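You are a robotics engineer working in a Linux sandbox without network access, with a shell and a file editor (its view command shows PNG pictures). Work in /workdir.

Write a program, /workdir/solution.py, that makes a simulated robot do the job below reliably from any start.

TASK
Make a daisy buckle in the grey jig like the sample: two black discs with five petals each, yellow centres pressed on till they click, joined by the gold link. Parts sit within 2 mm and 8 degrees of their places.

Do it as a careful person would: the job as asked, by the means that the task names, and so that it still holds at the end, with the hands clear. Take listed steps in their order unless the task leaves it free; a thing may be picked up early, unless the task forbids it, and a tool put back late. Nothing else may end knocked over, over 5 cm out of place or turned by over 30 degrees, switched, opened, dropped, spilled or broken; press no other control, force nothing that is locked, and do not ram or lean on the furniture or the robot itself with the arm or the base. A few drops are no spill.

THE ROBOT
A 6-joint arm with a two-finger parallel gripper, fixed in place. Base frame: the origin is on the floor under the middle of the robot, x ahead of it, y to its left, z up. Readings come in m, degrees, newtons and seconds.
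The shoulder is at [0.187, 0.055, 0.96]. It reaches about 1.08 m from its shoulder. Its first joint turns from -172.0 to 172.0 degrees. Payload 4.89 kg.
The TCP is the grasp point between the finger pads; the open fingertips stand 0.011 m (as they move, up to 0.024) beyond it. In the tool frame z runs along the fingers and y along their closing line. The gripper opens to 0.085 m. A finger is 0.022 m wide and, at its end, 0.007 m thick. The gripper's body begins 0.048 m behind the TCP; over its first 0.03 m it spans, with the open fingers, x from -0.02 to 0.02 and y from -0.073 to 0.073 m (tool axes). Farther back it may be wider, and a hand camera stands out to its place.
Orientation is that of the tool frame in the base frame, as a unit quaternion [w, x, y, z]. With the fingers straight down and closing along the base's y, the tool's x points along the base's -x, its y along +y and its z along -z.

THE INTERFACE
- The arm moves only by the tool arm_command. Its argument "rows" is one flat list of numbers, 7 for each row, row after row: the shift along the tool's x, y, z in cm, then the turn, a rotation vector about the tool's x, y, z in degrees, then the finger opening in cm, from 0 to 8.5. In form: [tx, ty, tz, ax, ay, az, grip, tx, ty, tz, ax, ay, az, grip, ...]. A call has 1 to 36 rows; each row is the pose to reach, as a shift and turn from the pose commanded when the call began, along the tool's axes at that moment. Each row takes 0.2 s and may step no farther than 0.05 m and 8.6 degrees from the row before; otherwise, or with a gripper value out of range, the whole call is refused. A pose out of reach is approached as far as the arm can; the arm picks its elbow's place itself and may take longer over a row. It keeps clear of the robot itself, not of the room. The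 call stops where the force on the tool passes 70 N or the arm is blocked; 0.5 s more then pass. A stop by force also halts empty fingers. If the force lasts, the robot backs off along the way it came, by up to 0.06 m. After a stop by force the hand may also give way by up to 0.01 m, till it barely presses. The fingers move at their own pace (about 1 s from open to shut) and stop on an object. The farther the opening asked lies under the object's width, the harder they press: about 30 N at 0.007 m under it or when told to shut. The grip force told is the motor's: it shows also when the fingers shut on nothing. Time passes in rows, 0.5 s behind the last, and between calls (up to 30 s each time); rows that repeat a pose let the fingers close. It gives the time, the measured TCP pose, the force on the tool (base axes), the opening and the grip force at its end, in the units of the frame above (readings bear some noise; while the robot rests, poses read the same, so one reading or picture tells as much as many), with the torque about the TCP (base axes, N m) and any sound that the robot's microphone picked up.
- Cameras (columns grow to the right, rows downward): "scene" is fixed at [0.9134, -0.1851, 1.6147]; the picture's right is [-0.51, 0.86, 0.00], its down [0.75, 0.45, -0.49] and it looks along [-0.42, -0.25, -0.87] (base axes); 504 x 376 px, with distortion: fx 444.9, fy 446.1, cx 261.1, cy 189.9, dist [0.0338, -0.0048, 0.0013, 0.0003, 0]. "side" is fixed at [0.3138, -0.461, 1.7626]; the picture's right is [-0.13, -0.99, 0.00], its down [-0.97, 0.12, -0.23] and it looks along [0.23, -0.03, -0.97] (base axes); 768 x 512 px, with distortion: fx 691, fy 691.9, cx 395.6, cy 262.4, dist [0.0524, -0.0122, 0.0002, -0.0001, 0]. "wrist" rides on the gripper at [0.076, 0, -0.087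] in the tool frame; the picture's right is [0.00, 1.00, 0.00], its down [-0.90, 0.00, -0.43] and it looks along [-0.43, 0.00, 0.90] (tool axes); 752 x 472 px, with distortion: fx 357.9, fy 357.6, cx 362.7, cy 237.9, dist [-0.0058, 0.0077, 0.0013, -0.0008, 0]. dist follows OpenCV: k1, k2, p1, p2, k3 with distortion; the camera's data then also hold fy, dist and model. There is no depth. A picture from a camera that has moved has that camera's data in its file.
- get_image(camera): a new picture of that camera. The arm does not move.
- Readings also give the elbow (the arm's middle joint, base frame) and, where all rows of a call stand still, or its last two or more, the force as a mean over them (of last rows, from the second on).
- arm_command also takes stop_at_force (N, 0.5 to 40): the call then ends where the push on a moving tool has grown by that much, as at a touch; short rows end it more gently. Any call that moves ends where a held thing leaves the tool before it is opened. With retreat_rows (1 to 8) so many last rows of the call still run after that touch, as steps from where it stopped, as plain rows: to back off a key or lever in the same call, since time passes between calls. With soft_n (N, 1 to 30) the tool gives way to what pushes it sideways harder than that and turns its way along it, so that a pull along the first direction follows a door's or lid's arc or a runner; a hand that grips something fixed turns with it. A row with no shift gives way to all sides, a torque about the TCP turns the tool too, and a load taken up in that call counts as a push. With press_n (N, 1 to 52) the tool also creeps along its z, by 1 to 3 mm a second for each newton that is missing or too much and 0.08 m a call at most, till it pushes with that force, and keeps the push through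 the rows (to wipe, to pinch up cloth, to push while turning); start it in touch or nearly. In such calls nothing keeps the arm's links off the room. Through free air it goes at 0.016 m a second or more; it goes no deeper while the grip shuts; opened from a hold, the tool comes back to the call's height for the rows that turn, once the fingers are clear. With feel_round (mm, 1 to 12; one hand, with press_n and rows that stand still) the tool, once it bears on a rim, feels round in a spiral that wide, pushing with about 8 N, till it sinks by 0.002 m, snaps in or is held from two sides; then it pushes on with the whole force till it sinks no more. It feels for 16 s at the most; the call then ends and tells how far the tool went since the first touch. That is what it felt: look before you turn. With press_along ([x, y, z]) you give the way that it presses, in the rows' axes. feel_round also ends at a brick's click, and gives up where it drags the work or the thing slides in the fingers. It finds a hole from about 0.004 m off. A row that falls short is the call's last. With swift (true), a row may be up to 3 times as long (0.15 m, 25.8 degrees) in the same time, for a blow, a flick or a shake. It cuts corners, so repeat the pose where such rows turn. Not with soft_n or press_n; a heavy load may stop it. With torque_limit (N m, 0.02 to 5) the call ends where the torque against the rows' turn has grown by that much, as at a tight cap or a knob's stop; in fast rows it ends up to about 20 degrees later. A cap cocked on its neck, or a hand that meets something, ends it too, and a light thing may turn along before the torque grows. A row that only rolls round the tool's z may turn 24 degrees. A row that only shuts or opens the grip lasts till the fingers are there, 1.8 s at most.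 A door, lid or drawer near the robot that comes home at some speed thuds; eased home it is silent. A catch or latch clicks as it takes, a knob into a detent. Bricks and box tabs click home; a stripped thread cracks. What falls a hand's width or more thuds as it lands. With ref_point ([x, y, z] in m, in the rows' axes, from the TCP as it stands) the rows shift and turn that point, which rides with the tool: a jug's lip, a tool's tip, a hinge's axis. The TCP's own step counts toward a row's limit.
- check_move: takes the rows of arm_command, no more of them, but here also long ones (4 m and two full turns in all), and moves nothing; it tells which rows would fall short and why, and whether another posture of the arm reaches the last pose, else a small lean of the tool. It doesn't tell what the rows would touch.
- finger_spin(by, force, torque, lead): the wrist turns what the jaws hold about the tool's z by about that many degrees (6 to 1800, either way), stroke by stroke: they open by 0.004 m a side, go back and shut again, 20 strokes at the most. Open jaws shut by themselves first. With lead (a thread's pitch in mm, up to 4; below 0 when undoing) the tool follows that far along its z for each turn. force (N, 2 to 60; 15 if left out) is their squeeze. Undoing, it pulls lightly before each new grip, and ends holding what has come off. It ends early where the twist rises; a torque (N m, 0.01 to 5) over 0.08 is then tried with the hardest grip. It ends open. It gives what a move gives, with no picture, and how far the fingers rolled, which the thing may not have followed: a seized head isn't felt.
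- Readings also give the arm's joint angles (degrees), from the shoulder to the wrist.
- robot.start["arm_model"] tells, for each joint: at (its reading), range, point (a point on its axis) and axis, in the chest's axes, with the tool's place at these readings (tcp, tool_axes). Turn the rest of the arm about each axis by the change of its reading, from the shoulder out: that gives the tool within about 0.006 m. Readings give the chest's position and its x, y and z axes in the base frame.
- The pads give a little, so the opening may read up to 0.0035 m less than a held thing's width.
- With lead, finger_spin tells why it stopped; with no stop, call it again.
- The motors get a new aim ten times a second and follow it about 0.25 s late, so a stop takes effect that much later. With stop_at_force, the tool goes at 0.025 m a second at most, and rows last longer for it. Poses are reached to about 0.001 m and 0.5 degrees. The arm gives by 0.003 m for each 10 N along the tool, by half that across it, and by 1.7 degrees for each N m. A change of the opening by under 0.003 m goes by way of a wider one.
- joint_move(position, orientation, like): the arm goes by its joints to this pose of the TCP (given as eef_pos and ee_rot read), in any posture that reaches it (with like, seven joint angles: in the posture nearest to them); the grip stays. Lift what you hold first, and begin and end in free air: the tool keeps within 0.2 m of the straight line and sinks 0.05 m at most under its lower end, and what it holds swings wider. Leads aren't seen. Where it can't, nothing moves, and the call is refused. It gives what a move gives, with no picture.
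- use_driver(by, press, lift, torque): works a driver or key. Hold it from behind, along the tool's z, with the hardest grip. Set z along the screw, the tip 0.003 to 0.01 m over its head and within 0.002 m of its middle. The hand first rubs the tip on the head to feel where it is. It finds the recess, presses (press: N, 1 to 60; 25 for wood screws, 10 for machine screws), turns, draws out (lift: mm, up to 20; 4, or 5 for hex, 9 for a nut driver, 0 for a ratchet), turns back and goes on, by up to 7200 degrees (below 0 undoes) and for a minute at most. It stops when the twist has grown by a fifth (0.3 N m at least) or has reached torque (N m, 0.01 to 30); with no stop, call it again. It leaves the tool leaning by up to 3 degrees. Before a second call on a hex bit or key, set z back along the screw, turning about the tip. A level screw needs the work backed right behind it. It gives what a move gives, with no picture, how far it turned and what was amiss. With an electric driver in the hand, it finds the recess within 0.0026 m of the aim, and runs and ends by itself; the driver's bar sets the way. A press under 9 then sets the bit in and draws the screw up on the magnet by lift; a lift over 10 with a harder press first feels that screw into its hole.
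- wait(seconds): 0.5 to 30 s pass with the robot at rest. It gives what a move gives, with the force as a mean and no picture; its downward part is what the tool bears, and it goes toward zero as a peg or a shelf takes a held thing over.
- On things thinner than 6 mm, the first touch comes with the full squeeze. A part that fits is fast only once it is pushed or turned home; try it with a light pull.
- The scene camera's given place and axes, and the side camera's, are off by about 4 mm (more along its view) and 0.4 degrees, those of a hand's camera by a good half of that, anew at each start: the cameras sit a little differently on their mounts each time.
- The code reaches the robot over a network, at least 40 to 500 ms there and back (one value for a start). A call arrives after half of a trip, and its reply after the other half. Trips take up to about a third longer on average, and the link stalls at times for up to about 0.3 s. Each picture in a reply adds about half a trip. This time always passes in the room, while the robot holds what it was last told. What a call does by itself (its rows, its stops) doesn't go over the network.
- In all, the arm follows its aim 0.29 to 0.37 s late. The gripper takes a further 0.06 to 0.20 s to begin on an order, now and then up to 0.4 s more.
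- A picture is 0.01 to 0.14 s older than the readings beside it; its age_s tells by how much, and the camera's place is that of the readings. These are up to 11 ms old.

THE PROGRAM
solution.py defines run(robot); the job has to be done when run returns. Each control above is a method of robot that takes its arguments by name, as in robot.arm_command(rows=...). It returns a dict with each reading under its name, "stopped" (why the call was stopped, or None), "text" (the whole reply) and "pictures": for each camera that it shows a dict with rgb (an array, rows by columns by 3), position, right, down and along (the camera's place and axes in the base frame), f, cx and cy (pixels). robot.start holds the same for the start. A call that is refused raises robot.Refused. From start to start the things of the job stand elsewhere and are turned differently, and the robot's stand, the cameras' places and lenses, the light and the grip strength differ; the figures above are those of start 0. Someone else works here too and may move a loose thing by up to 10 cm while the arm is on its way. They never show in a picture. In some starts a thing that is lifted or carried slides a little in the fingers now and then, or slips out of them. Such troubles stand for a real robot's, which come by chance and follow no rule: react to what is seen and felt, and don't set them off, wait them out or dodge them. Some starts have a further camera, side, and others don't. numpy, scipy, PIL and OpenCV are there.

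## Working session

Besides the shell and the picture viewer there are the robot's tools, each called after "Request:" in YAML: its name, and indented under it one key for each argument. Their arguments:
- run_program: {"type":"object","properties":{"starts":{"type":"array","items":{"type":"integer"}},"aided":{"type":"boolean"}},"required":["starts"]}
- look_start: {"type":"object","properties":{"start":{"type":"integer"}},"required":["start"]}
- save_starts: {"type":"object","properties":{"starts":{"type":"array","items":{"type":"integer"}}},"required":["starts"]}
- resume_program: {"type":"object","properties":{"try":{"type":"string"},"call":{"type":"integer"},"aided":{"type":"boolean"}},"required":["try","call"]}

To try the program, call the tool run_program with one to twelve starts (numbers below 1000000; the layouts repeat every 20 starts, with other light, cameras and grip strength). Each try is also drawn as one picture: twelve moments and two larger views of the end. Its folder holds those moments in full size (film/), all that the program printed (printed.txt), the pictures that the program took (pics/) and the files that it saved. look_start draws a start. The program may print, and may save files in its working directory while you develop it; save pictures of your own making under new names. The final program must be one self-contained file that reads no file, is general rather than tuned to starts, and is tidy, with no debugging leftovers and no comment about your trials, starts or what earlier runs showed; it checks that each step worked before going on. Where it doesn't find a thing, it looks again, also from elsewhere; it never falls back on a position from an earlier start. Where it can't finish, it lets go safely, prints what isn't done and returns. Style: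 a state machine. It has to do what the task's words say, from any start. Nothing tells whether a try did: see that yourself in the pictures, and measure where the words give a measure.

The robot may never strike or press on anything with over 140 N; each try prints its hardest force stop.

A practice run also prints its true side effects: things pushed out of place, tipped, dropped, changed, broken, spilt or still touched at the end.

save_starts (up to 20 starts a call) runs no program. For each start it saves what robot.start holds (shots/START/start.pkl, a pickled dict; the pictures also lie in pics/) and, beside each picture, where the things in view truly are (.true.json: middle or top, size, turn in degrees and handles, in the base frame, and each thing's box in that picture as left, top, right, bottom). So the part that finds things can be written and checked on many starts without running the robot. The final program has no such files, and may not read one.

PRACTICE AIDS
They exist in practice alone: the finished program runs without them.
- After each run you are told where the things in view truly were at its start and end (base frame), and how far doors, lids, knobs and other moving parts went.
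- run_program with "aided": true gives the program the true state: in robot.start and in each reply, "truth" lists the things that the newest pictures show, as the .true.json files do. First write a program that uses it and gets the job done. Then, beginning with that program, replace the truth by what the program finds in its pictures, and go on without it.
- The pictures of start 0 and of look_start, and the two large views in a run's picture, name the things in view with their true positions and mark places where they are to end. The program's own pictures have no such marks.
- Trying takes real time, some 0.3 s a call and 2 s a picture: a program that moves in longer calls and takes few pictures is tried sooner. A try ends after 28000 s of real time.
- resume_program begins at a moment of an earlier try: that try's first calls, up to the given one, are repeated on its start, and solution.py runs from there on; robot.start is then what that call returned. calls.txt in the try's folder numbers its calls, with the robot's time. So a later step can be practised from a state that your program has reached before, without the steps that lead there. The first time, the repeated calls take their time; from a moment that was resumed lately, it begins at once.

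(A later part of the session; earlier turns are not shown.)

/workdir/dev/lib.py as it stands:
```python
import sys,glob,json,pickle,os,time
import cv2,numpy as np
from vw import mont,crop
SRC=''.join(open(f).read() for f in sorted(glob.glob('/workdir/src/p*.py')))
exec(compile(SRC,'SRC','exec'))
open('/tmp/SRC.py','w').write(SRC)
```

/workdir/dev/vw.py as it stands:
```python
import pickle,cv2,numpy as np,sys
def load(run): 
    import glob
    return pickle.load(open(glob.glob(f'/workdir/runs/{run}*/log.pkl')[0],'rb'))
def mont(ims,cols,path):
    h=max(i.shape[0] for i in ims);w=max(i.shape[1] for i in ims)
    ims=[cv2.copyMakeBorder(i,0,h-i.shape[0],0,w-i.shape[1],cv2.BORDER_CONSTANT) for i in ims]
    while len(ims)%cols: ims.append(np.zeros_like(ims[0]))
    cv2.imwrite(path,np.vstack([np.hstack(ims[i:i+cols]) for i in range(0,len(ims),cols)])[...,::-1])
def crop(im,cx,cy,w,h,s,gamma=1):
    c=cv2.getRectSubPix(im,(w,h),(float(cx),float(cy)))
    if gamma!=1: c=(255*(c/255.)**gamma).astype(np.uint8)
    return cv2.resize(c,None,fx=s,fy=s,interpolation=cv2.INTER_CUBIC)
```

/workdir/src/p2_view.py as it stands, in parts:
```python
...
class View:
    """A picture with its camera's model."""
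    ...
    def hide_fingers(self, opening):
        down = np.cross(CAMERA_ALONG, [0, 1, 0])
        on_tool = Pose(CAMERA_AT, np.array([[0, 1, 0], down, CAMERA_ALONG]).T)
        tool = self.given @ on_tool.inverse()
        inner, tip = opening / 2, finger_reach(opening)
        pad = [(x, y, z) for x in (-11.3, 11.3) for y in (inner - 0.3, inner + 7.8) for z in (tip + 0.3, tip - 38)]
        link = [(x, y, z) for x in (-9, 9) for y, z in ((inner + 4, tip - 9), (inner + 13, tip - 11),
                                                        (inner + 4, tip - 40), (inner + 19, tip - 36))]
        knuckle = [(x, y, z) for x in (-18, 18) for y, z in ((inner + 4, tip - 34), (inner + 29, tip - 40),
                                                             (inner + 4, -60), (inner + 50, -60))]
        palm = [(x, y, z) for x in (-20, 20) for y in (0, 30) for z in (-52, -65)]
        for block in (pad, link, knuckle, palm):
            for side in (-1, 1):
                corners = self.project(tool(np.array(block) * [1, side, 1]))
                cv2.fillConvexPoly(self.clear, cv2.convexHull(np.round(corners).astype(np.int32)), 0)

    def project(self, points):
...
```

Request:
run_program:
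  starts: [3,5,6,8,11,13,14,15,16,18,19,7]
  aided: true

```text
start 3: the program ran to its end; ended at 159 s after 123 calls; force stops 0; side effects: none; picture: runs/016_start3/film.png
truly, at the start (base frame, m): black buckle disc middle [0.535, -0.545, 0.757], turned -10.0 degrees; white petal middle [0.475, -0.114, 0.755], turned -64.0 degrees; white petal middle [0.537, -0.166, 0.761], turned -7.0 degrees; white petal middle [0.483, -0.256, 0.755], turned -7.0 degrees; white petal middle [0.471, -0.316, 0.755], turned -21.0 degrees; white petal middle [0.589, -0.118, 0.761], turned 7.0 degrees; black buckle disc middle [0.632, -0.575, 0.757], turned -74.0 degrees; white petal middle [0.589, -0.166, 0.761], turned 2.0 degrees; white petal middle [0.589, -0.214, 0.761], turned 13.0 degrees; white petal middle [0.565, -0.311, 0.755], turned -14.0 degrees; white petal middle [0.567, -0.034, 0.755], turned -143.0 degrees; white petal middle [0.701, -0.175, 0.755], turned -84.0 degrees; gold link middle [0.554, -0.348, 0.754], turned -54.0 degrees; yellow daisy centre middle [0.627, -0.213, 0.762], turned -40.0 degrees; yellow daisy centre middle [0.608, -0.289, 0.762], turned 134.0 degrees; petal tile middle [0.59, -0.19, 0.753], turned -88.0 degrees
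truly, at the end (base frame, m): black buckle disc middle [0.535, -0.545, 0.757], turned -10.0 degrees; white petal middle [0.475, -0.114, 0.755], turned -64.0 degrees; white petal middle [0.537, -0.166, 0.761], turned -7.0 degrees; white petal middle [0.483, -0.256, 0.755], turned -7.0 degrees; white petal middle [0.471, -0.316, 0.755], turned -21.0 degrees; white petal middle [0.589, -0.118, 0.761], turned 7.0 degrees; black buckle disc middle [0.632, -0.575, 0.757], turned -74.0 degrees; white petal middle [0.589, -0.166, 0.761], turned 2.0 degrees; white petal middle [0.589, -0.214, 0.761], turned 13.0 degrees; white petal middle [0.565, -0.311, 0.755], turned -14.0 degrees; white petal middle [0.567, -0.034, 0.755], turned -143.0 degrees; white petal middle [0.701, -0.175, 0.755], turned -84.0 degrees; gold link middle [0.554, -0.348, 0.754], turned -54.0 degrees; yellow daisy centre middle [0.627, -0.213, 0.762], turned -40.0 degrees; yellow daisy centre middle [0.608, -0.289, 0.762], turned 134.0 degrees; bead jar lid middle [0.75, -0.302, 0.816], turned 82.0 degrees
truly, parts that move: dial turns from 0 (shut) to 355 (open) degrees: 0 at the start, 0 to 0 on the way, 0 at the end
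(0.978805422782898, np.float64(639.0), np.float64(-416.0), 90)

start 5: the program ran to its end; ended at 137 s after 123 calls; force stops 0; side effects: none; picture: runs/016_start5/film.png
truly, at the start (base frame, m): black buckle disc middle [0.574, -0.549, 0.757], turned 36.0 degrees; white petal middle [0.597, -0.039, 0.755], turned -125.0 degrees; white petal middle [0.573, -0.134, 0.761], turned 31.0 degrees; white petal middle [0.568, -0.184, 0.761], turned 170.0 degrees; white petal middle [0.557, -0.272, 0.761], turned -108.0 degrees; white petal middle [0.679, -0.026, 0.755], turned -1.0 degrees; black buckle disc middle [0.681, -0.575, 0.757], turned -74.0 degrees; white petal middle [0.612, -0.17, 0.761], turned 151.0 degrees; white petal middle [0.653, -0.214, 0.761], turned 100.0 degrees; white petal middle [0.617, -0.292, 0.755], turned -30.0 degrees; white petal middle [0.775, -0.072, 0.755], turned -12.0 degrees; white petal middle [0.742, -0.104, 0.755], turned 93.0 degrees; gold link middle [0.605, -0.455, 0.754], turned -156.0 degrees; yellow daisy centre middle [0.745, -0.197, 0.756], turned 137.0 degrees; yellow daisy centre middle [0.704, -0.236, 0.762], turned 147.0 degrees; gift box lid middle [0.815, 0.075, 0.756], turned 76.0 degrees
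truly, at the end (base frame, m): black buckle disc middle [0.574, -0.549, 0.757], turned 36.0 degrees; white petal middle [0.597, -0.039, 0.755], turned -125.0 degrees; white petal middle [0.573, -0.134, 0.761], turned 31.0 degrees; white petal middle [0.568, -0.184, 0.761], turned 170.0 degrees; white petal middle [0.557, -0.272, 0.761], turned -108.0 degrees; white petal middle [0.679, -0.026, 0.755], turned -1.0 degrees; black buckle disc middle [0.681, -0.575, 0.757], turned -74.0 degrees; white petal middle [0.612, -0.17, 0.761], turned 151.0 degrees; white petal middle [0.653, -0.214, 0.761], turned 100.0 degrees; white petal middle [0.617, -0.292, 0.755], turned -30.0 degrees; white petal middle [0.775, -0.072, 0.755], turned -12.0 degrees; white petal middle [0.742, -0.104, 0.755], turned 93.0 degrees; gold link middle [0.594, -0.401, 0.754], turned -148.0 degrees; yellow daisy centre middle [0.745, -0.197, 0.756], turned 137.0 degrees; yellow daisy centre middle [0.704, -0.236, 0.762], turned 147.0 degrees; bead jar lid middle [0.8, -0.302, 0.816], turned 82.0 degrees
truly, parts that move: dial turns from 0 (shut) to 355 (open) degrees: 0 at the start, 0 to 0 on the way, 0 at the end
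(0.9755941033363342, np.float64(690.0), np.float64(-410.0), 90)

start 6: the program ran to its end; ended at 139 s after 121 calls; force stops 0; side effects: none; picture: runs/016_start6/film.png
truly, at the start (base frame, m): black buckle disc middle [0.46, -0.406, 0.757], turned 28.0 degrees; white petal middle [0.459, 0.001, 0.755], turned -79.0 degrees; white petal middle [0.413, -0.097, 0.755], turned 51.0 degrees; white petal middle [0.482, -0.258, 0.755], turned -100.0 degrees; white petal middle [0.486, -0.171, 0.761], turned 46.0 degrees; white petal middle [0.56, -0.054, 0.761], turned 3.0 degrees; black buckle disc middle [0.519, -0.514, 0.757], turned -81.0 degrees; white petal middle [0.528, -0.077, 0.761], turned -78.0 degrees; white petal middle [0.569, -0.161, 0.761], turned 113.0 degrees; white petal middle [0.564, -0.218, 0.761], turned 140.0 degrees; white petal middle [0.595, -0.022, 0.759], turned 88.0 degrees; white petal middle [0.595, -0.082, 0.761], turned -37.0 degrees; gold link middle [0.434, -0.303, 0.754], turned 46.0 degrees; yellow daisy centre middle [0.653, -0.161, 0.756], turned -113.0 degrees; yellow daisy centre middle [0.62, -0.264, 0.756], turned 109.0 degrees; gift box lid middle [0.715, 0.125, 0.756], turned 76.0 degrees
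truly, at the end (base frame, m): black buckle disc middle [0.46, -0.406, 0.757], turned 28.0 degrees; white petal middle [0.459, 0.001, 0.755], turned -79.0 degrees; white petal middle [0.413, -0.097, 0.755], turned 51.0 degrees; white petal middle [0.482, -0.258, 0.755], turned -100.0 degrees; white petal middle [0.486, -0.171, 0.761], turned 46.0 degrees; white petal middle [0.56, -0.054, 0.761], turned 3.0 degrees; black buckle disc middle [0.519, -0.514, 0.757], turned -81.0 degrees; white petal middle [0.528, -0.077, 0.761], turned -78.0 degrees; white petal middle [0.569, -0.161, 0.761], turned 113.0 degrees; white petal middle [0.564, -0.218, 0.761], turned 140.0 degrees; white petal middle [0.595, -0.022, 0.759], turned 88.0 degrees; white petal middle [0.595, -0.082, 0.761], turned -37.0 degrees; gold link middle [0.434, -0.303, 0.754], turned 46.0 degrees; yellow daisy centre middle [0.653, -0.161, 0.756], turned -113.0 degrees; yellow daisy centre middle [0.62, -0.264, 0.756], turned 109.0 degrees; bead jar lid middle [0.705, -0.257, 0.816], turned 73.0 degrees
truly, parts that move: dial turns from 0 (shut) to 355 (open) degrees: 0 at the start, 0 to 0 on the way, 0 at the end
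(0.9681062698364258, np.float64(579.0), np.float64(-356.0), 90)

start 8: the program ran to its end; ended at 143 s after 124 calls; force stops 0; side effects: none; picture: runs/016_start8/film.png
truly, at the start (base frame, m): black buckle disc middle [0.521, -0.691, 0.757], turned -67.0 degrees; white petal middle [0.625, -0.121, 0.755], turned 0.0 degrees; white petal middle [0.482, -0.276, 0.755], turned 150.0 degrees; white petal middle [0.532, -0.365, 0.761], turned 10.0 degrees; white petal middle [0.459, -0.368, 0.755], turned -119.0 degrees; white petal middle [0.535, -0.211, 0.755], turned 142.0 degrees; black buckle disc middle [0.618, -0.718, 0.757], turned -77.0 degrees; white petal middle [0.584, -0.317, 0.761], turned 2.0 degrees; white petal middle [0.569, -0.369, 0.761], turned 113.0 degrees; white petal middle [0.584, -0.413, 0.761], turned 11.0 degrees; white petal middle [0.604, -0.162, 0.755], turned -50.0 degrees; white petal middle [0.626, -0.309, 0.761], turned -166.0 degrees; gold link middle [0.522, -0.563, 0.754], turned -12.0 degrees; yellow daisy centre middle [0.607, -0.365, 0.762], turned 60.0 degrees; yellow daisy centre middle [0.634, -0.461, 0.756], turned 77.0 degrees
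truly, at the end (base frame, m): black buckle disc middle [0.521, -0.691, 0.757], turned -67.0 degrees; white petal middle [0.625, -0.121, 0.755], turned 0.0 degrees; white petal middle [0.478, -0.197, 0.755], turned 147.0 degrees; white petal middle [0.532, -0.365, 0.761], turned 10.0 degrees; white petal middle [0.459, -0.368, 0.755], turned -119.0 degrees; white petal middle [0.535, -0.211, 0.755], turned 142.0 degrees; black buckle disc middle [0.618, -0.718, 0.757], turned -77.0 degrees; white petal middle [0.584, -0.317, 0.761], turned 2.0 degrees; white petal middle [0.569, -0.369, 0.761], turned 113.0 degrees; white petal middle [0.584, -0.413, 0.761], turned 11.0 degrees; white petal middle [0.604, -0.162, 0.755], turned -50.0 degrees; white petal middle [0.626, -0.309, 0.761], turned -166.0 degrees; gold link middle [0.522, -0.563, 0.754], turned -12.0 degrees; yellow daisy centre middle [0.607, -0.365, 0.762], turned 60.0 degrees; yellow daisy centre middle [0.634, -0.461, 0.756], turned 77.0 degrees; bead jar lid middle [0.75, -0.452, 0.816], turned 82.0 degrees
truly, parts that move: dial turns from 0 (shut) to 355 (open) degrees: 0 at the start, 0 to 0 on the way, 0 at the end
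(0.9639354944229126, np.float64(642.0), np.float64(-551.0), 90)

start 11: the program ran to its end; ended at 133 s after 121 calls; force stops 0; side effects: none; picture: runs/016_start11/film.png
truly, at the start (base frame, m): black buckle disc middle [0.552, -0.623, 0.757], turned 92.0 degrees; white petal middle [0.477, -0.217, 0.755], turned -47.0 degrees; white petal middle [0.567, -0.197, 0.761], turned 49.0 degrees; white petal middle [0.542, -0.245, 0.761], turned -57.0 degrees; white petal middle [0.514, -0.32, 0.759], turned 16.0 degrees; white petal middle [0.529, -0.059, 0.755], turned 150.0 degrees; black buckle disc middle [0.637, -0.63, 0.757], turned -70.0 degrees; white petal middle [0.6, -0.22, 0.761], turned 1.0 degrees; white petal middle [0.599, -0.268, 0.761], turned 12.0 degrees; white petal middle [0.598, -0.316, 0.761], turned 10.0 degrees; white petal middle [0.691, -0.212, 0.755], turned -91.0 degrees; white petal middle [0.652, -0.22, 0.761], turned 3.0 degrees; gold link middle [0.515, -0.426, 0.754], turned -22.0 degrees; yellow daisy centre middle [0.652, -0.298, 0.762], turned 146.0 degrees; yellow daisy centre middle [0.684, -0.352, 0.756], turned 6.0 degrees; petal tile middle [0.601, -0.244, 0.753], turned -89.0 degrees
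truly, at the end (base frame, m): black buckle disc middle [0.552, -0.623, 0.757], turned 92.0 degrees; white petal middle [0.477, -0.217, 0.755], turned -47.0 degrees; white petal middle [0.567, -0.197, 0.761], turned 49.0 degrees; white petal middle [0.542, -0.245, 0.761], turned -57.0 degrees; white petal middle [0.514, -0.32, 0.759], turned 16.0 degrees; white petal middle [0.529, -0.059, 0.755], turned 150.0 degrees; black buckle disc middle [0.637, -0.63, 0.757], turned -70.0 degrees; white petal middle [0.6, -0.22, 0.761], turned 1.0 degrees; white petal middle [0.599, -0.268, 0.761], turned 12.0 degrees; white petal middle [0.598, -0.316, 0.761], turned 10.0 degrees; white petal middle [0.691, -0.212, 0.755], turned -91.0 degrees; white petal middle [0.652, -0.22, 0.761], turned 3.0 degrees; gold link middle [0.515, -0.426, 0.754], turned -22.0 degrees; yellow daisy centre middle [0.652, -0.298, 0.762], turned 146.0 degrees; yellow daisy centre middle [0.684, -0.352, 0.756], turned 6.0 degrees; findings jar lid middle [0.795, -0.408, 0.801], turned 82.0 degrees
truly, parts that move: dial turns from 0 (shut) to 355 (open) degrees: 0 at the start, 0 to 0 on the way, 0 at the end
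(0.9543995261192322, np.float64(639.0), np.float64(-455.0), 90)

start 13: the program ran to its end; ended at 169 s after 126 calls; force stops 0; side effects: none; picture: runs/016_start13/film.png
truly, at the start (base frame, m): black buckle disc middle [0.602, -0.569, 0.757], turned 95.0 degrees; white petal middle [0.535, -0.106, 0.755], turned -106.0 degrees; white petal middle [0.587, -0.166, 0.761], turned -7.0 degrees; white petal middle [0.587, -0.214, 0.761], turned 10.0 degrees; white petal middle [0.579, -0.338, 0.755], turned 115.0 degrees; white petal middle [0.667, -0.021, 0.755], turned 77.0 degrees; black buckle disc middle [0.687, -0.58, 0.757], turned -70.0 degrees; white petal middle [0.626, -0.138, 0.761], turned 122.0 degrees; white petal middle [0.639, -0.214, 0.761], turned 13.0 degrees; white petal middle [0.639, -0.262, 0.761], turned 11.0 degrees; white petal middle [0.702, -0.076, 0.755], turned -170.0 degrees; white petal middle [0.754, -0.153, 0.755], turned -4.0 degrees; gold link middle [0.583, -0.393, 0.754], turned 79.0 degrees; yellow daisy centre middle [0.692, -0.214, 0.762], turned 90.0 degrees; yellow daisy centre middle [0.658, -0.3, 0.756], turned 48.0 degrees; petal tile middle [0.64, -0.19, 0.753], turned -88.0 degrees
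truly, at the end (base frame, m): black buckle disc middle [0.602, -0.569, 0.757], turned 95.0 degrees; white petal middle [0.535, -0.106, 0.755], turned -106.0 degrees; white petal middle [0.587, -0.166, 0.761], turned -7.0 degrees; white petal middle [0.587, -0.214, 0.761], turned 10.0 degrees; white petal middle [0.579, -0.338, 0.755], turned 115.0 degrees; white petal middle [0.667, -0.021, 0.755], turned 77.0 degrees; black buckle disc middle [0.687, -0.58, 0.757], turned -70.0 degrees; white petal middle [0.626, -0.138, 0.761], turned 122.0 degrees; white petal middle [0.639, -0.214, 0.761], turned 13.0 degrees; white petal middle [0.639, -0.262, 0.761], turned 11.0 degrees; white petal middle [0.702, -0.076, 0.755], turned -170.0 degrees; white petal middle [0.754, -0.153, 0.755], turned -4.0 degrees; gold link middle [0.583, -0.393, 0.754], turned 79.0 degrees; yellow daisy centre middle [0.694, -0.147, 0.762], turned 101.0 degrees; yellow daisy centre middle [0.658, -0.3, 0.756], turned 48.0 degrees; bead jar lid middle [0.8, -0.302, 0.816], turned 82.0 degrees
truly, parts that move: dial turns from 0 (shut) to 355 (open) degrees: 0 at the start, 0 to 0 on the way, 0 at the end
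(0.9543995261192322, np.float64(684.0), np.float64(-413.0), 90)

start 14: the program ran to its end; ended at 135 s after 122 calls; force stops 0; side effects: none; picture: runs/016_start14/film.png
truly, at the start (base frame, m): black buckle disc middle [0.633, -0.523, 0.757], turned -91.0 degrees; white petal middle [0.657, -0.029, 0.755], turned -51.0 degrees; white petal middle [0.569, -0.142, 0.755], turned 140.0 degrees; white petal middle [0.592, -0.306, 0.755], turned 177.0 degrees; white petal middle [0.597, -0.279, 0.755], turned 98.0 degrees; white petal middle [0.714, -0.112, 0.761], turned 121.0 degrees; black buckle disc middle [0.737, -0.585, 0.757], turned -83.0 degrees; white petal middle [0.689, -0.166, 0.761], turned 2.0 degrees; white petal middle [0.675, -0.243, 0.761], turned -57.0 degrees; white petal middle [0.711, -0.296, 0.758], turned 52.0 degrees; white petal middle [0.718, -0.023, 0.755], turned -71.0 degrees; white petal middle [0.764, -0.165, 0.761], turned 90.0 degrees; gold link middle [0.585, -0.407, 0.754], turned 105.0 degrees; yellow daisy centre middle [0.751, -0.208, 0.762], turned 144.0 degrees; yellow daisy centre middle [0.766, -0.263, 0.762], turned -172.0 degrees
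truly, at the end (base frame, m): black buckle disc middle [0.633, -0.523, 0.757], turned -91.0 degrees; white petal middle [0.657, -0.029, 0.755], turned -51.0 degrees; white petal middle [0.569, -0.142, 0.755], turned 140.0 degrees; white petal middle [0.592, -0.306, 0.755], turned 177.0 degrees; white petal middle [0.587, -0.217, 0.755], turned 98.0 degrees; white petal middle [0.714, -0.112, 0.761], turned 121.0 degrees; black buckle disc middle [0.737, -0.585, 0.757], turned -83.0 degrees; white petal middle [0.689, -0.166, 0.761], turned 2.0 degrees; white petal middle [0.675, -0.243, 0.761], turned -57.0 degrees; white petal middle [0.711, -0.296, 0.758], turned 52.0 degrees; white petal middle [0.718, -0.023, 0.755], turned -71.0 degrees; white petal middle [0.764, -0.165, 0.761], turned 90.0 degrees; gold link middle [0.585, -0.407, 0.754], turned 105.0 degrees; yellow daisy centre middle [0.751, -0.208, 0.762], turned 144.0 degrees; yellow daisy centre middle [0.766, -0.263, 0.762], turned -172.0 degrees; bead jar lid middle [0.85, -0.302, 0.816], turned 82.0 degrees
truly, parts that move: dial turns from 0 (shut) to 355 (open) degrees: 0 at the start, 0 to 0 on the way, 0 at the end
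(0.9632853865623474, np.float64(741.0), np.float64(-407.0), 90)

start 15: the program ran to its end; ended at 157 s after 119 calls; force stops 0; side effects: none; picture: runs/016_start15/film.png
truly, at the start (base frame, m): black buckle disc middle [0.565, -0.635, 0.757], turned -43.0 degrees; white petal middle [0.692, -0.134, 0.755], turned -81.0 degrees; white petal middle [0.559, -0.304, 0.761], turned 139.0 degrees; white petal middle [0.524, -0.457, 0.755], turned 6.0 degrees; white petal middle [0.587, -0.412, 0.761], turned 18.0 degrees; white petal middle [0.627, -0.25, 0.761], turned -139.0 degrees; black buckle disc middle [0.681, -0.728, 0.757], turned -93.0 degrees; white petal middle [0.659, -0.291, 0.761], turned 23.0 degrees; white petal middle [0.639, -0.364, 0.761], turned 13.0 degrees; white petal middle [0.65, -0.448, 0.755], turned -167.0 degrees; white petal middle [0.69, -0.199, 0.755], turned -126.0 degrees; white petal middle [0.753, -0.239, 0.755], turned 87.0 degrees; gold link middle [0.582, -0.475, 0.754], turned -33.0 degrees; yellow daisy centre middle [0.751, -0.39, 0.756], turned 148.0 degrees; yellow daisy centre middle [0.692, -0.412, 0.762], turned 90.0 degrees; gift box lid middle [0.815, -0.075, 0.756], turned 76.0 degrees
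truly, at the end (base frame, m): black buckle disc middle [0.565, -0.635, 0.757], turned -43.0 degrees; white petal middle [0.692, -0.134, 0.755], turned -81.0 degrees; white petal middle [0.559, -0.304, 0.761], turned 139.0 degrees; white petal middle [0.524, -0.457, 0.755], turned 6.0 degrees; white petal middle [0.587, -0.412, 0.761], turned 18.0 degrees; white petal middle [0.627, -0.25, 0.761], turned -139.0 degrees; black buckle disc middle [0.614, -0.751, 0.757], turned -83.0 degrees; white petal middle [0.659, -0.291, 0.761], turned 23.0 degrees; white petal middle [0.639, -0.364, 0.761], turned 13.0 degrees; white petal middle [0.65, -0.448, 0.755], turned -167.0 degrees; white petal middle [0.69, -0.199, 0.755], turned -126.0 degrees; white petal middle [0.753, -0.239, 0.755], turned 87.0 degrees; gold link middle [0.582, -0.475, 0.754], turned -33.0 degrees; yellow daisy centre middle [0.751, -0.39, 0.756], turned 148.0 degrees; yellow daisy centre middle [0.692, -0.412, 0.762], turned 90.0 degrees; bead jar lid middle [0.8, -0.452, 0.816], turned 82.0 degrees
truly, parts that move: dial turns from 0 (shut) to 355 (open) degrees: 0 at the start, 0 to 0 on the way, 0 at the end
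(0.9621066451072693, np.float64(684.0), np.float64(-566.0), 90)

start 16: the program ran to its end; ended at 173 s after 118 calls; force stops 0; side effects: none; picture: runs/016_start16/film.png
truly, at the start (base frame, m): black buckle disc middle [0.444, -0.776, 0.757], turned 173.0 degrees; white petal middle [0.427, -0.245, 0.755], turned -51.0 degrees; white petal middle [0.487, -0.266, 0.761], turned -7.0 degrees; white petal middle [0.428, -0.305, 0.755], turned 128.0 degrees; white petal middle [0.476, -0.427, 0.755], turned 75.0 degrees; white petal middle [0.527, -0.202, 0.761], turned -118.0 degrees; black buckle disc middle [0.56, -0.665, 0.757], turned 58.0 degrees; white petal middle [0.52, -0.265, 0.761], turned -56.0 degrees; white petal middle [0.539, -0.314, 0.761], turned 13.0 degrees; white petal middle [0.512, -0.367, 0.761], turned -126.0 degrees; white petal middle [0.572, -0.2, 0.761], turned -64.0 degrees; white petal middle [0.655, -0.312, 0.755], turned 44.0 degrees; gold link middle [0.458, -0.486, 0.754], turned 67.0 degrees; yellow daisy centre middle [0.609, -0.292, 0.762], turned -145.0 degrees; yellow daisy centre middle [0.633, -0.351, 0.756], turned -95.0 degrees; petal tile middle [0.54, -0.29, 0.753], turned -88.0 degrees
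truly, at the end (base frame, m): black buckle disc middle [0.444, -0.776, 0.757], turned 173.0 degrees; white petal middle [0.427, -0.245, 0.755], turned -51.0 degrees; white petal middle [0.487, -0.266, 0.761], turned -7.0 degrees; white petal middle [0.428, -0.305, 0.755], turned 128.0 degrees; white petal middle [0.476, -0.427, 0.755], turned 75.0 degrees; white petal middle [0.527, -0.202, 0.761], turned -118.0 degrees; black buckle disc middle [0.56, -0.665, 0.757], turned 58.0 degrees; white petal middle [0.52, -0.265, 0.761], turned -56.0 degrees; white petal middle [0.539, -0.314, 0.761], turned 13.0 degrees; white petal middle [0.512, -0.367, 0.761], turned -126.0 degrees; white petal middle [0.572, -0.2, 0.761], turned -64.0 degrees; white petal middle [0.655, -0.312, 0.755], turned 44.0 degrees; gold link middle [0.458, -0.486, 0.754], turned 67.0 degrees; yellow daisy centre middle [0.609, -0.292, 0.762], turned -145.0 degrees; yellow daisy centre middle [0.633, -0.351, 0.756], turned -95.0 degrees; bead jar lid middle [0.7, -0.402, 0.816], turned 82.0 degrees
truly, parts that move: dial turns from 0 (shut) to 355 (open) degrees: 0 at the start, 0 to 0 on the way, 0 at the end
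(0.918757975101471, np.float64(579.0), np.float64(-512.0), 90)

start 18: the program ran to its end; ended at 146 s after 127 calls; force stops 0; side effects: none; picture: runs/016_start18/film.png
truly, at the start (base frame, m): black buckle disc middle [0.425, -0.533, 0.757], turned 9.0 degrees; white petal middle [0.381, -0.12, 0.755], turned -31.0 degrees; white petal middle [0.376, -0.236, 0.755], turned -166.0 degrees; white petal middle [0.432, -0.224, 0.761], turned 13.0 degrees; white petal middle [0.434, -0.272, 0.761], turned 21.0 degrees; white petal middle [0.587, -0.039, 0.755], turned -171.0 degrees; black buckle disc middle [0.524, -0.567, 0.757], turned -63.0 degrees; white petal middle [0.49, -0.185, 0.761], turned 140.0 degrees; white petal middle [0.483, -0.221, 0.761], turned 16.0 degrees; white petal middle [0.493, -0.294, 0.761], turned -160.0 degrees; white petal middle [0.545, -0.045, 0.755], turned -11.0 degrees; white petal middle [0.571, -0.156, 0.755], turned 94.0 degrees; gold link middle [0.44, -0.396, 0.754], turned -122.0 degrees; yellow daisy centre middle [0.608, -0.204, 0.756], turned 179.0 degrees; yellow daisy centre middle [0.611, -0.236, 0.756], turned -109.0 degrees; petal tile middle [0.483, -0.197, 0.753], turned -85.0 degrees
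truly, at the end (base frame, m): black buckle disc middle [0.425, -0.533, 0.757], turned 9.0 degrees; white petal middle [0.381, -0.12, 0.755], turned -31.0 degrees; white petal middle [0.376, -0.236, 0.755], turned -166.0 degrees; white petal middle [0.432, -0.224, 0.761], turned 13.0 degrees; white petal middle [0.434, -0.272, 0.761], turned 21.0 degrees; white petal middle [0.587, -0.039, 0.755], turned -171.0 degrees; black buckle disc middle [0.524, -0.567, 0.757], turned -63.0 degrees; white petal middle [0.49, -0.185, 0.761], turned 140.0 degrees; white petal middle [0.483, -0.221, 0.761], turned 16.0 degrees; white petal middle [0.493, -0.294, 0.761], turned -160.0 degrees; white petal middle [0.545, -0.045, 0.755], turned -11.0 degrees; white petal middle [0.571, -0.156, 0.755], turned 94.0 degrees; gold link middle [0.44, -0.396, 0.754], turned -122.0 degrees; yellow daisy centre middle [0.608, -0.204, 0.756], turned 179.0 degrees; yellow daisy centre middle [0.611, -0.236, 0.756], turned -109.0 degrees; bead jar lid middle [0.65, -0.302, 0.816], turned 82.0 degrees
truly, parts that move: dial turns from 0 (shut) to 355 (open) degrees: 0 at the start, 0 to 0 on the way, 0 at the end
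(0.9691715240478516, np.float64(534.0), np.float64(-407.0), 90)

start 19: the program crashed; ended at 60 s after 47 calls; force stops 0; side effects: none; picture: runs/016_start19/film.png
truly, at the start (base frame, m): black buckle disc middle [0.472, -0.543, 0.757], turned -42.0 degrees; white petal middle [0.491, -0.021, 0.755], turned 60.0 degrees; white petal middle [0.537, -0.166, 0.761], turned -7.0 degrees; white petal middle [0.501, -0.225, 0.755], turned -87.0 degrees; white petal middle [0.506, -0.333, 0.755], turned -24.0 degrees; white petal middle [0.49, -0.061, 0.755], turned -90.0 degrees; black buckle disc middle [0.61, -0.576, 0.757], turned -86.0 degrees; white petal middle [0.589, -0.166, 0.761], turned 2.0 degrees; white petal middle [0.606, -0.217, 0.761], turned -49.0 degrees; white petal middle [0.604, -0.288, 0.761], turned 70.0 degrees; white petal middle [0.712, -0.047, 0.755], turned 8.0 degrees; white petal middle [0.702, -0.133, 0.755], turned -159.0 degrees; gold link middle [0.485, -0.43, 0.754], turned 42.0 degrees; yellow daisy centre middle [0.642, -0.214, 0.762], turned 90.0 degrees; yellow daisy centre middle [0.736, -0.369, 0.756], turned -97.0 degrees
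truly, at the end (base frame, m): black buckle disc middle [0.472, -0.543, 0.757], turned -42.0 degrees; white petal middle [0.491, -0.021, 0.755], turned 60.0 degrees; white petal middle [0.537, -0.166, 0.761], turned -7.0 degrees; white petal middle [0.501, -0.225, 0.755], turned -87.0 degrees; white petal middle [0.506, -0.333, 0.755], turned -24.0 degrees; white petal middle [0.49, -0.061, 0.755], turned -90.0 degrees; black buckle disc middle [0.61, -0.576, 0.757], turned -86.0 degrees; white petal middle [0.589, -0.166, 0.761], turned 2.0 degrees; white petal middle [0.606, -0.217, 0.761], turned -49.0 degrees; white petal middle [0.604, -0.288, 0.761], turned 70.0 degrees; white petal middle [0.712, -0.047, 0.755], turned 8.0 degrees; white petal middle [0.702, -0.133, 0.755], turned -159.0 degrees; gold link middle [0.485, -0.43, 0.754], turned 42.0 degrees; yellow daisy centre middle [0.642, -0.214, 0.762], turned 90.0 degrees; yellow daisy centre middle [0.736, -0.369, 0.756], turned -97.0 degrees; petal tile middle [0.59, -0.19, 0.753], turned -88.0 degrees
truly, parts that move: dial turns from 0 (shut) to 355 (open) degrees: 0 at the start, 0 to 0 on the way, 0 at the end
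(0.9717405438423157, np.float64(639.0), np.float64(-410.0), 90)
Traceback (most recent call last):
  File "solution.py", line 329, in run
    if a.reaches(P): go(P); snap('inspect',t=t); break
                     ~~^^^
  File "solution.py", line 303, in go
    if tip(P)<795 and spacing(P.p,a.aim.p)>60: a.move(P.shifted(UP*(800-tip(P))))
                                               ~~~~~~^^^^^^^^^^^^^^^^^^^^^^^^^^^^
  File "solution.py", line 174, in move
    raise Setback("a pose is out of reach")
<run_path>.Setback: a pose is out of reach

start 7: the program ran to its end; ended at 154 s after 111 calls; force stops 0; side effects: none; picture: runs/016_start7/film.png
truly, at the start (base frame, m): black buckle disc middle [0.611, -0.7, 0.757], turned 45.0 degrees; white petal middle [0.582, -0.223, 0.755], turned 25.0 degrees; white petal middle [0.646, -0.278, 0.761], turned -3.0 degrees; white petal middle [0.582, -0.348, 0.755], turned -166.0 degrees; white petal middle [0.59, -0.528, 0.755], turned -22.0 degrees; white petal middle [0.715, -0.237, 0.761], turned -45.0 degrees; black buckle disc middle [0.723, -0.721, 0.757], turned -71.0 degrees; white petal middle [0.698, -0.274, 0.761], turned 7.0 degrees; white petal middle [0.713, -0.312, 0.761], turned 116.0 degrees; white petal middle [0.643, -0.459, 0.755], turned -72.0 degrees; white petal middle [0.746, -0.222, 0.761], turned 3.0 degrees; white petal middle [0.749, -0.27, 0.761], turned 8.0 degrees; gold link middle [0.573, -0.565, 0.754], turned -165.0 degrees; yellow daisy centre middle [0.785, -0.338, 0.762], turned 178.0 degrees; yellow daisy centre middle [0.786, -0.385, 0.762], turned -72.0 degrees; petal tile middle [0.7, -0.298, 0.753], turned -84.0 degrees
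truly, at the end (base frame, m): black buckle disc middle [0.611, -0.7, 0.757], turned 45.0 degrees; white petal middle [0.582, -0.223, 0.755], turned 25.0 degrees; white petal middle [0.646, -0.278, 0.761], turned -3.0 degrees; white petal middle [0.582, -0.348, 0.755], turned -166.0 degrees; white petal middle [0.59, -0.528, 0.755], turned -22.0 degrees; white petal middle [0.715, -0.237, 0.761], turned -45.0 degrees; black buckle disc middle [0.723, -0.721, 0.757], turned -71.0 degrees; white petal middle [0.698, -0.274, 0.761], turned 7.0 degrees; white petal middle [0.713, -0.312, 0.761], turned 116.0 degrees; white petal middle [0.643, -0.459, 0.755], turned -72.0 degrees; white petal middle [0.746, -0.222, 0.761], turned 3.0 degrees; white petal middle [0.749, -0.27, 0.761], turned 8.0 degrees; gold link middle [0.573, -0.565, 0.754], turned -165.0 degrees; yellow daisy centre middle [0.785, -0.338, 0.762], turned 178.0 degrees; yellow daisy centre middle [0.786, -0.385, 0.762], turned -72.0 degrees; bead jar lid middle [0.85, -0.452, 0.816], turned 82.0 degrees
truly, parts that move: dial turns from 0 (shut) to 355 (open) degrees: 0 at the start, 0 to 0 on the way, 0 at the end
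(0.8990985155105591, np.float64(741.0), np.float64(-557.0), 90)
```

```bash
cd /workdir; sed -i 's/for y in (0, 30) for z in (-52, -65)/for y in (0, 30) for z in (-48, -65)/' src/p2_view.py
cat >> dev/lib.py <<'E'
def dataset(pat='01[56]_start*'):
    return sorted(glob.glob('/workdir/runs/'+pat),key=lambda d:int(d.split('start')[-1]))
def entries(d):
    L=json.load(open(d+'/log.json'))
    for n,e in enumerate(L): e['file']=f'{d}/d{n:03d}.png'; e['n']=n
    return L
def view(e,mount=None):
    return View(dict(e['pic'],rgb=cv2.imread(e['file'])[...,::-1].copy()),mount,e['width'])
def label(im,s,col=(255,0,0),at=(3,12),sc=0.4):
    im=np.ascontiguousarray(im); cv2.putText(im,str(s),at,0,sc,col,1); return im
E
cat > /tmp/m.py <<'E'
import sys; sys.path.insert(0,'/workdir/dev')
from lib import *
L=entries('/workdir/runs/015_start2')
mont([view(e).rgb for e in L[:4]]+[view(L[4]).rgb,view(L[8]).rgb],2,'/workdir/v/a.png')
E
python3 /tmp/m.py
```

```text
(no output)
```

View /workdir/v/a.png

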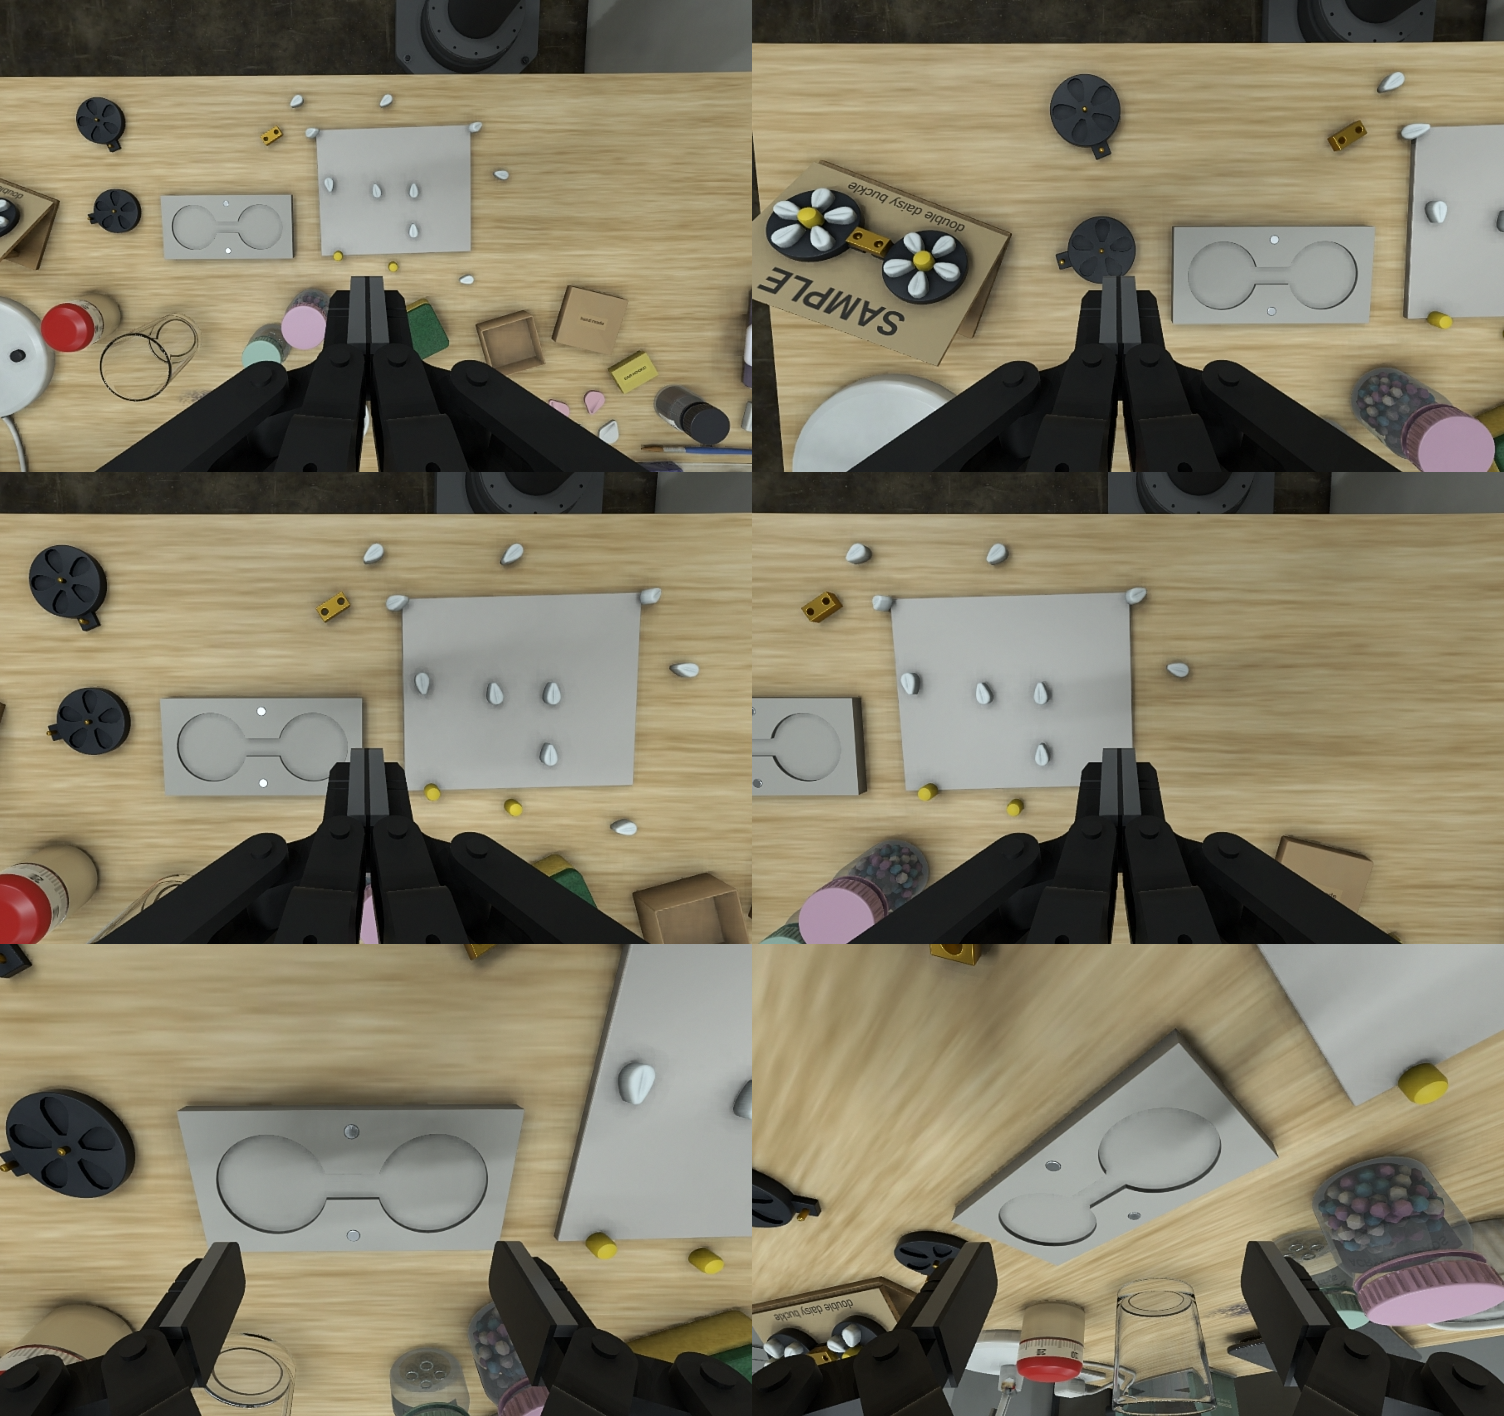

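```bash
cd /workdir; cat > /tmp/m.py <<'E'
import sys; sys.path.insert(0,'/workdir/dev')
from lib import *
ims=[];ims2=[]
for d in dataset():
    L=entries(d); s=d.split('start')[-1]; k=0
    for e in L:
        if e['name']=='inspect' and 'petal' in e['t']['name']:
            t=e['t']; ontile=t['foot_top_z'][0]>0.755
            if not t['tilt'] and (not ontile or k>=1): continue
            if not t['tilt']: k+=1
            for f in L[e['n']:e['n']+2]:
                v=view(f); uv=v.project(1000*np.array(t['centre']))
                ims.append(label(crop(v.rgb,*uv,72,72,2),f"{s}:{f['n']} t{t['tilt']}"))
print(len(ims)); mont(ims,12,'/workdir/v/a.png')
E
python3 /tmp/m.py
```

```text
56
```

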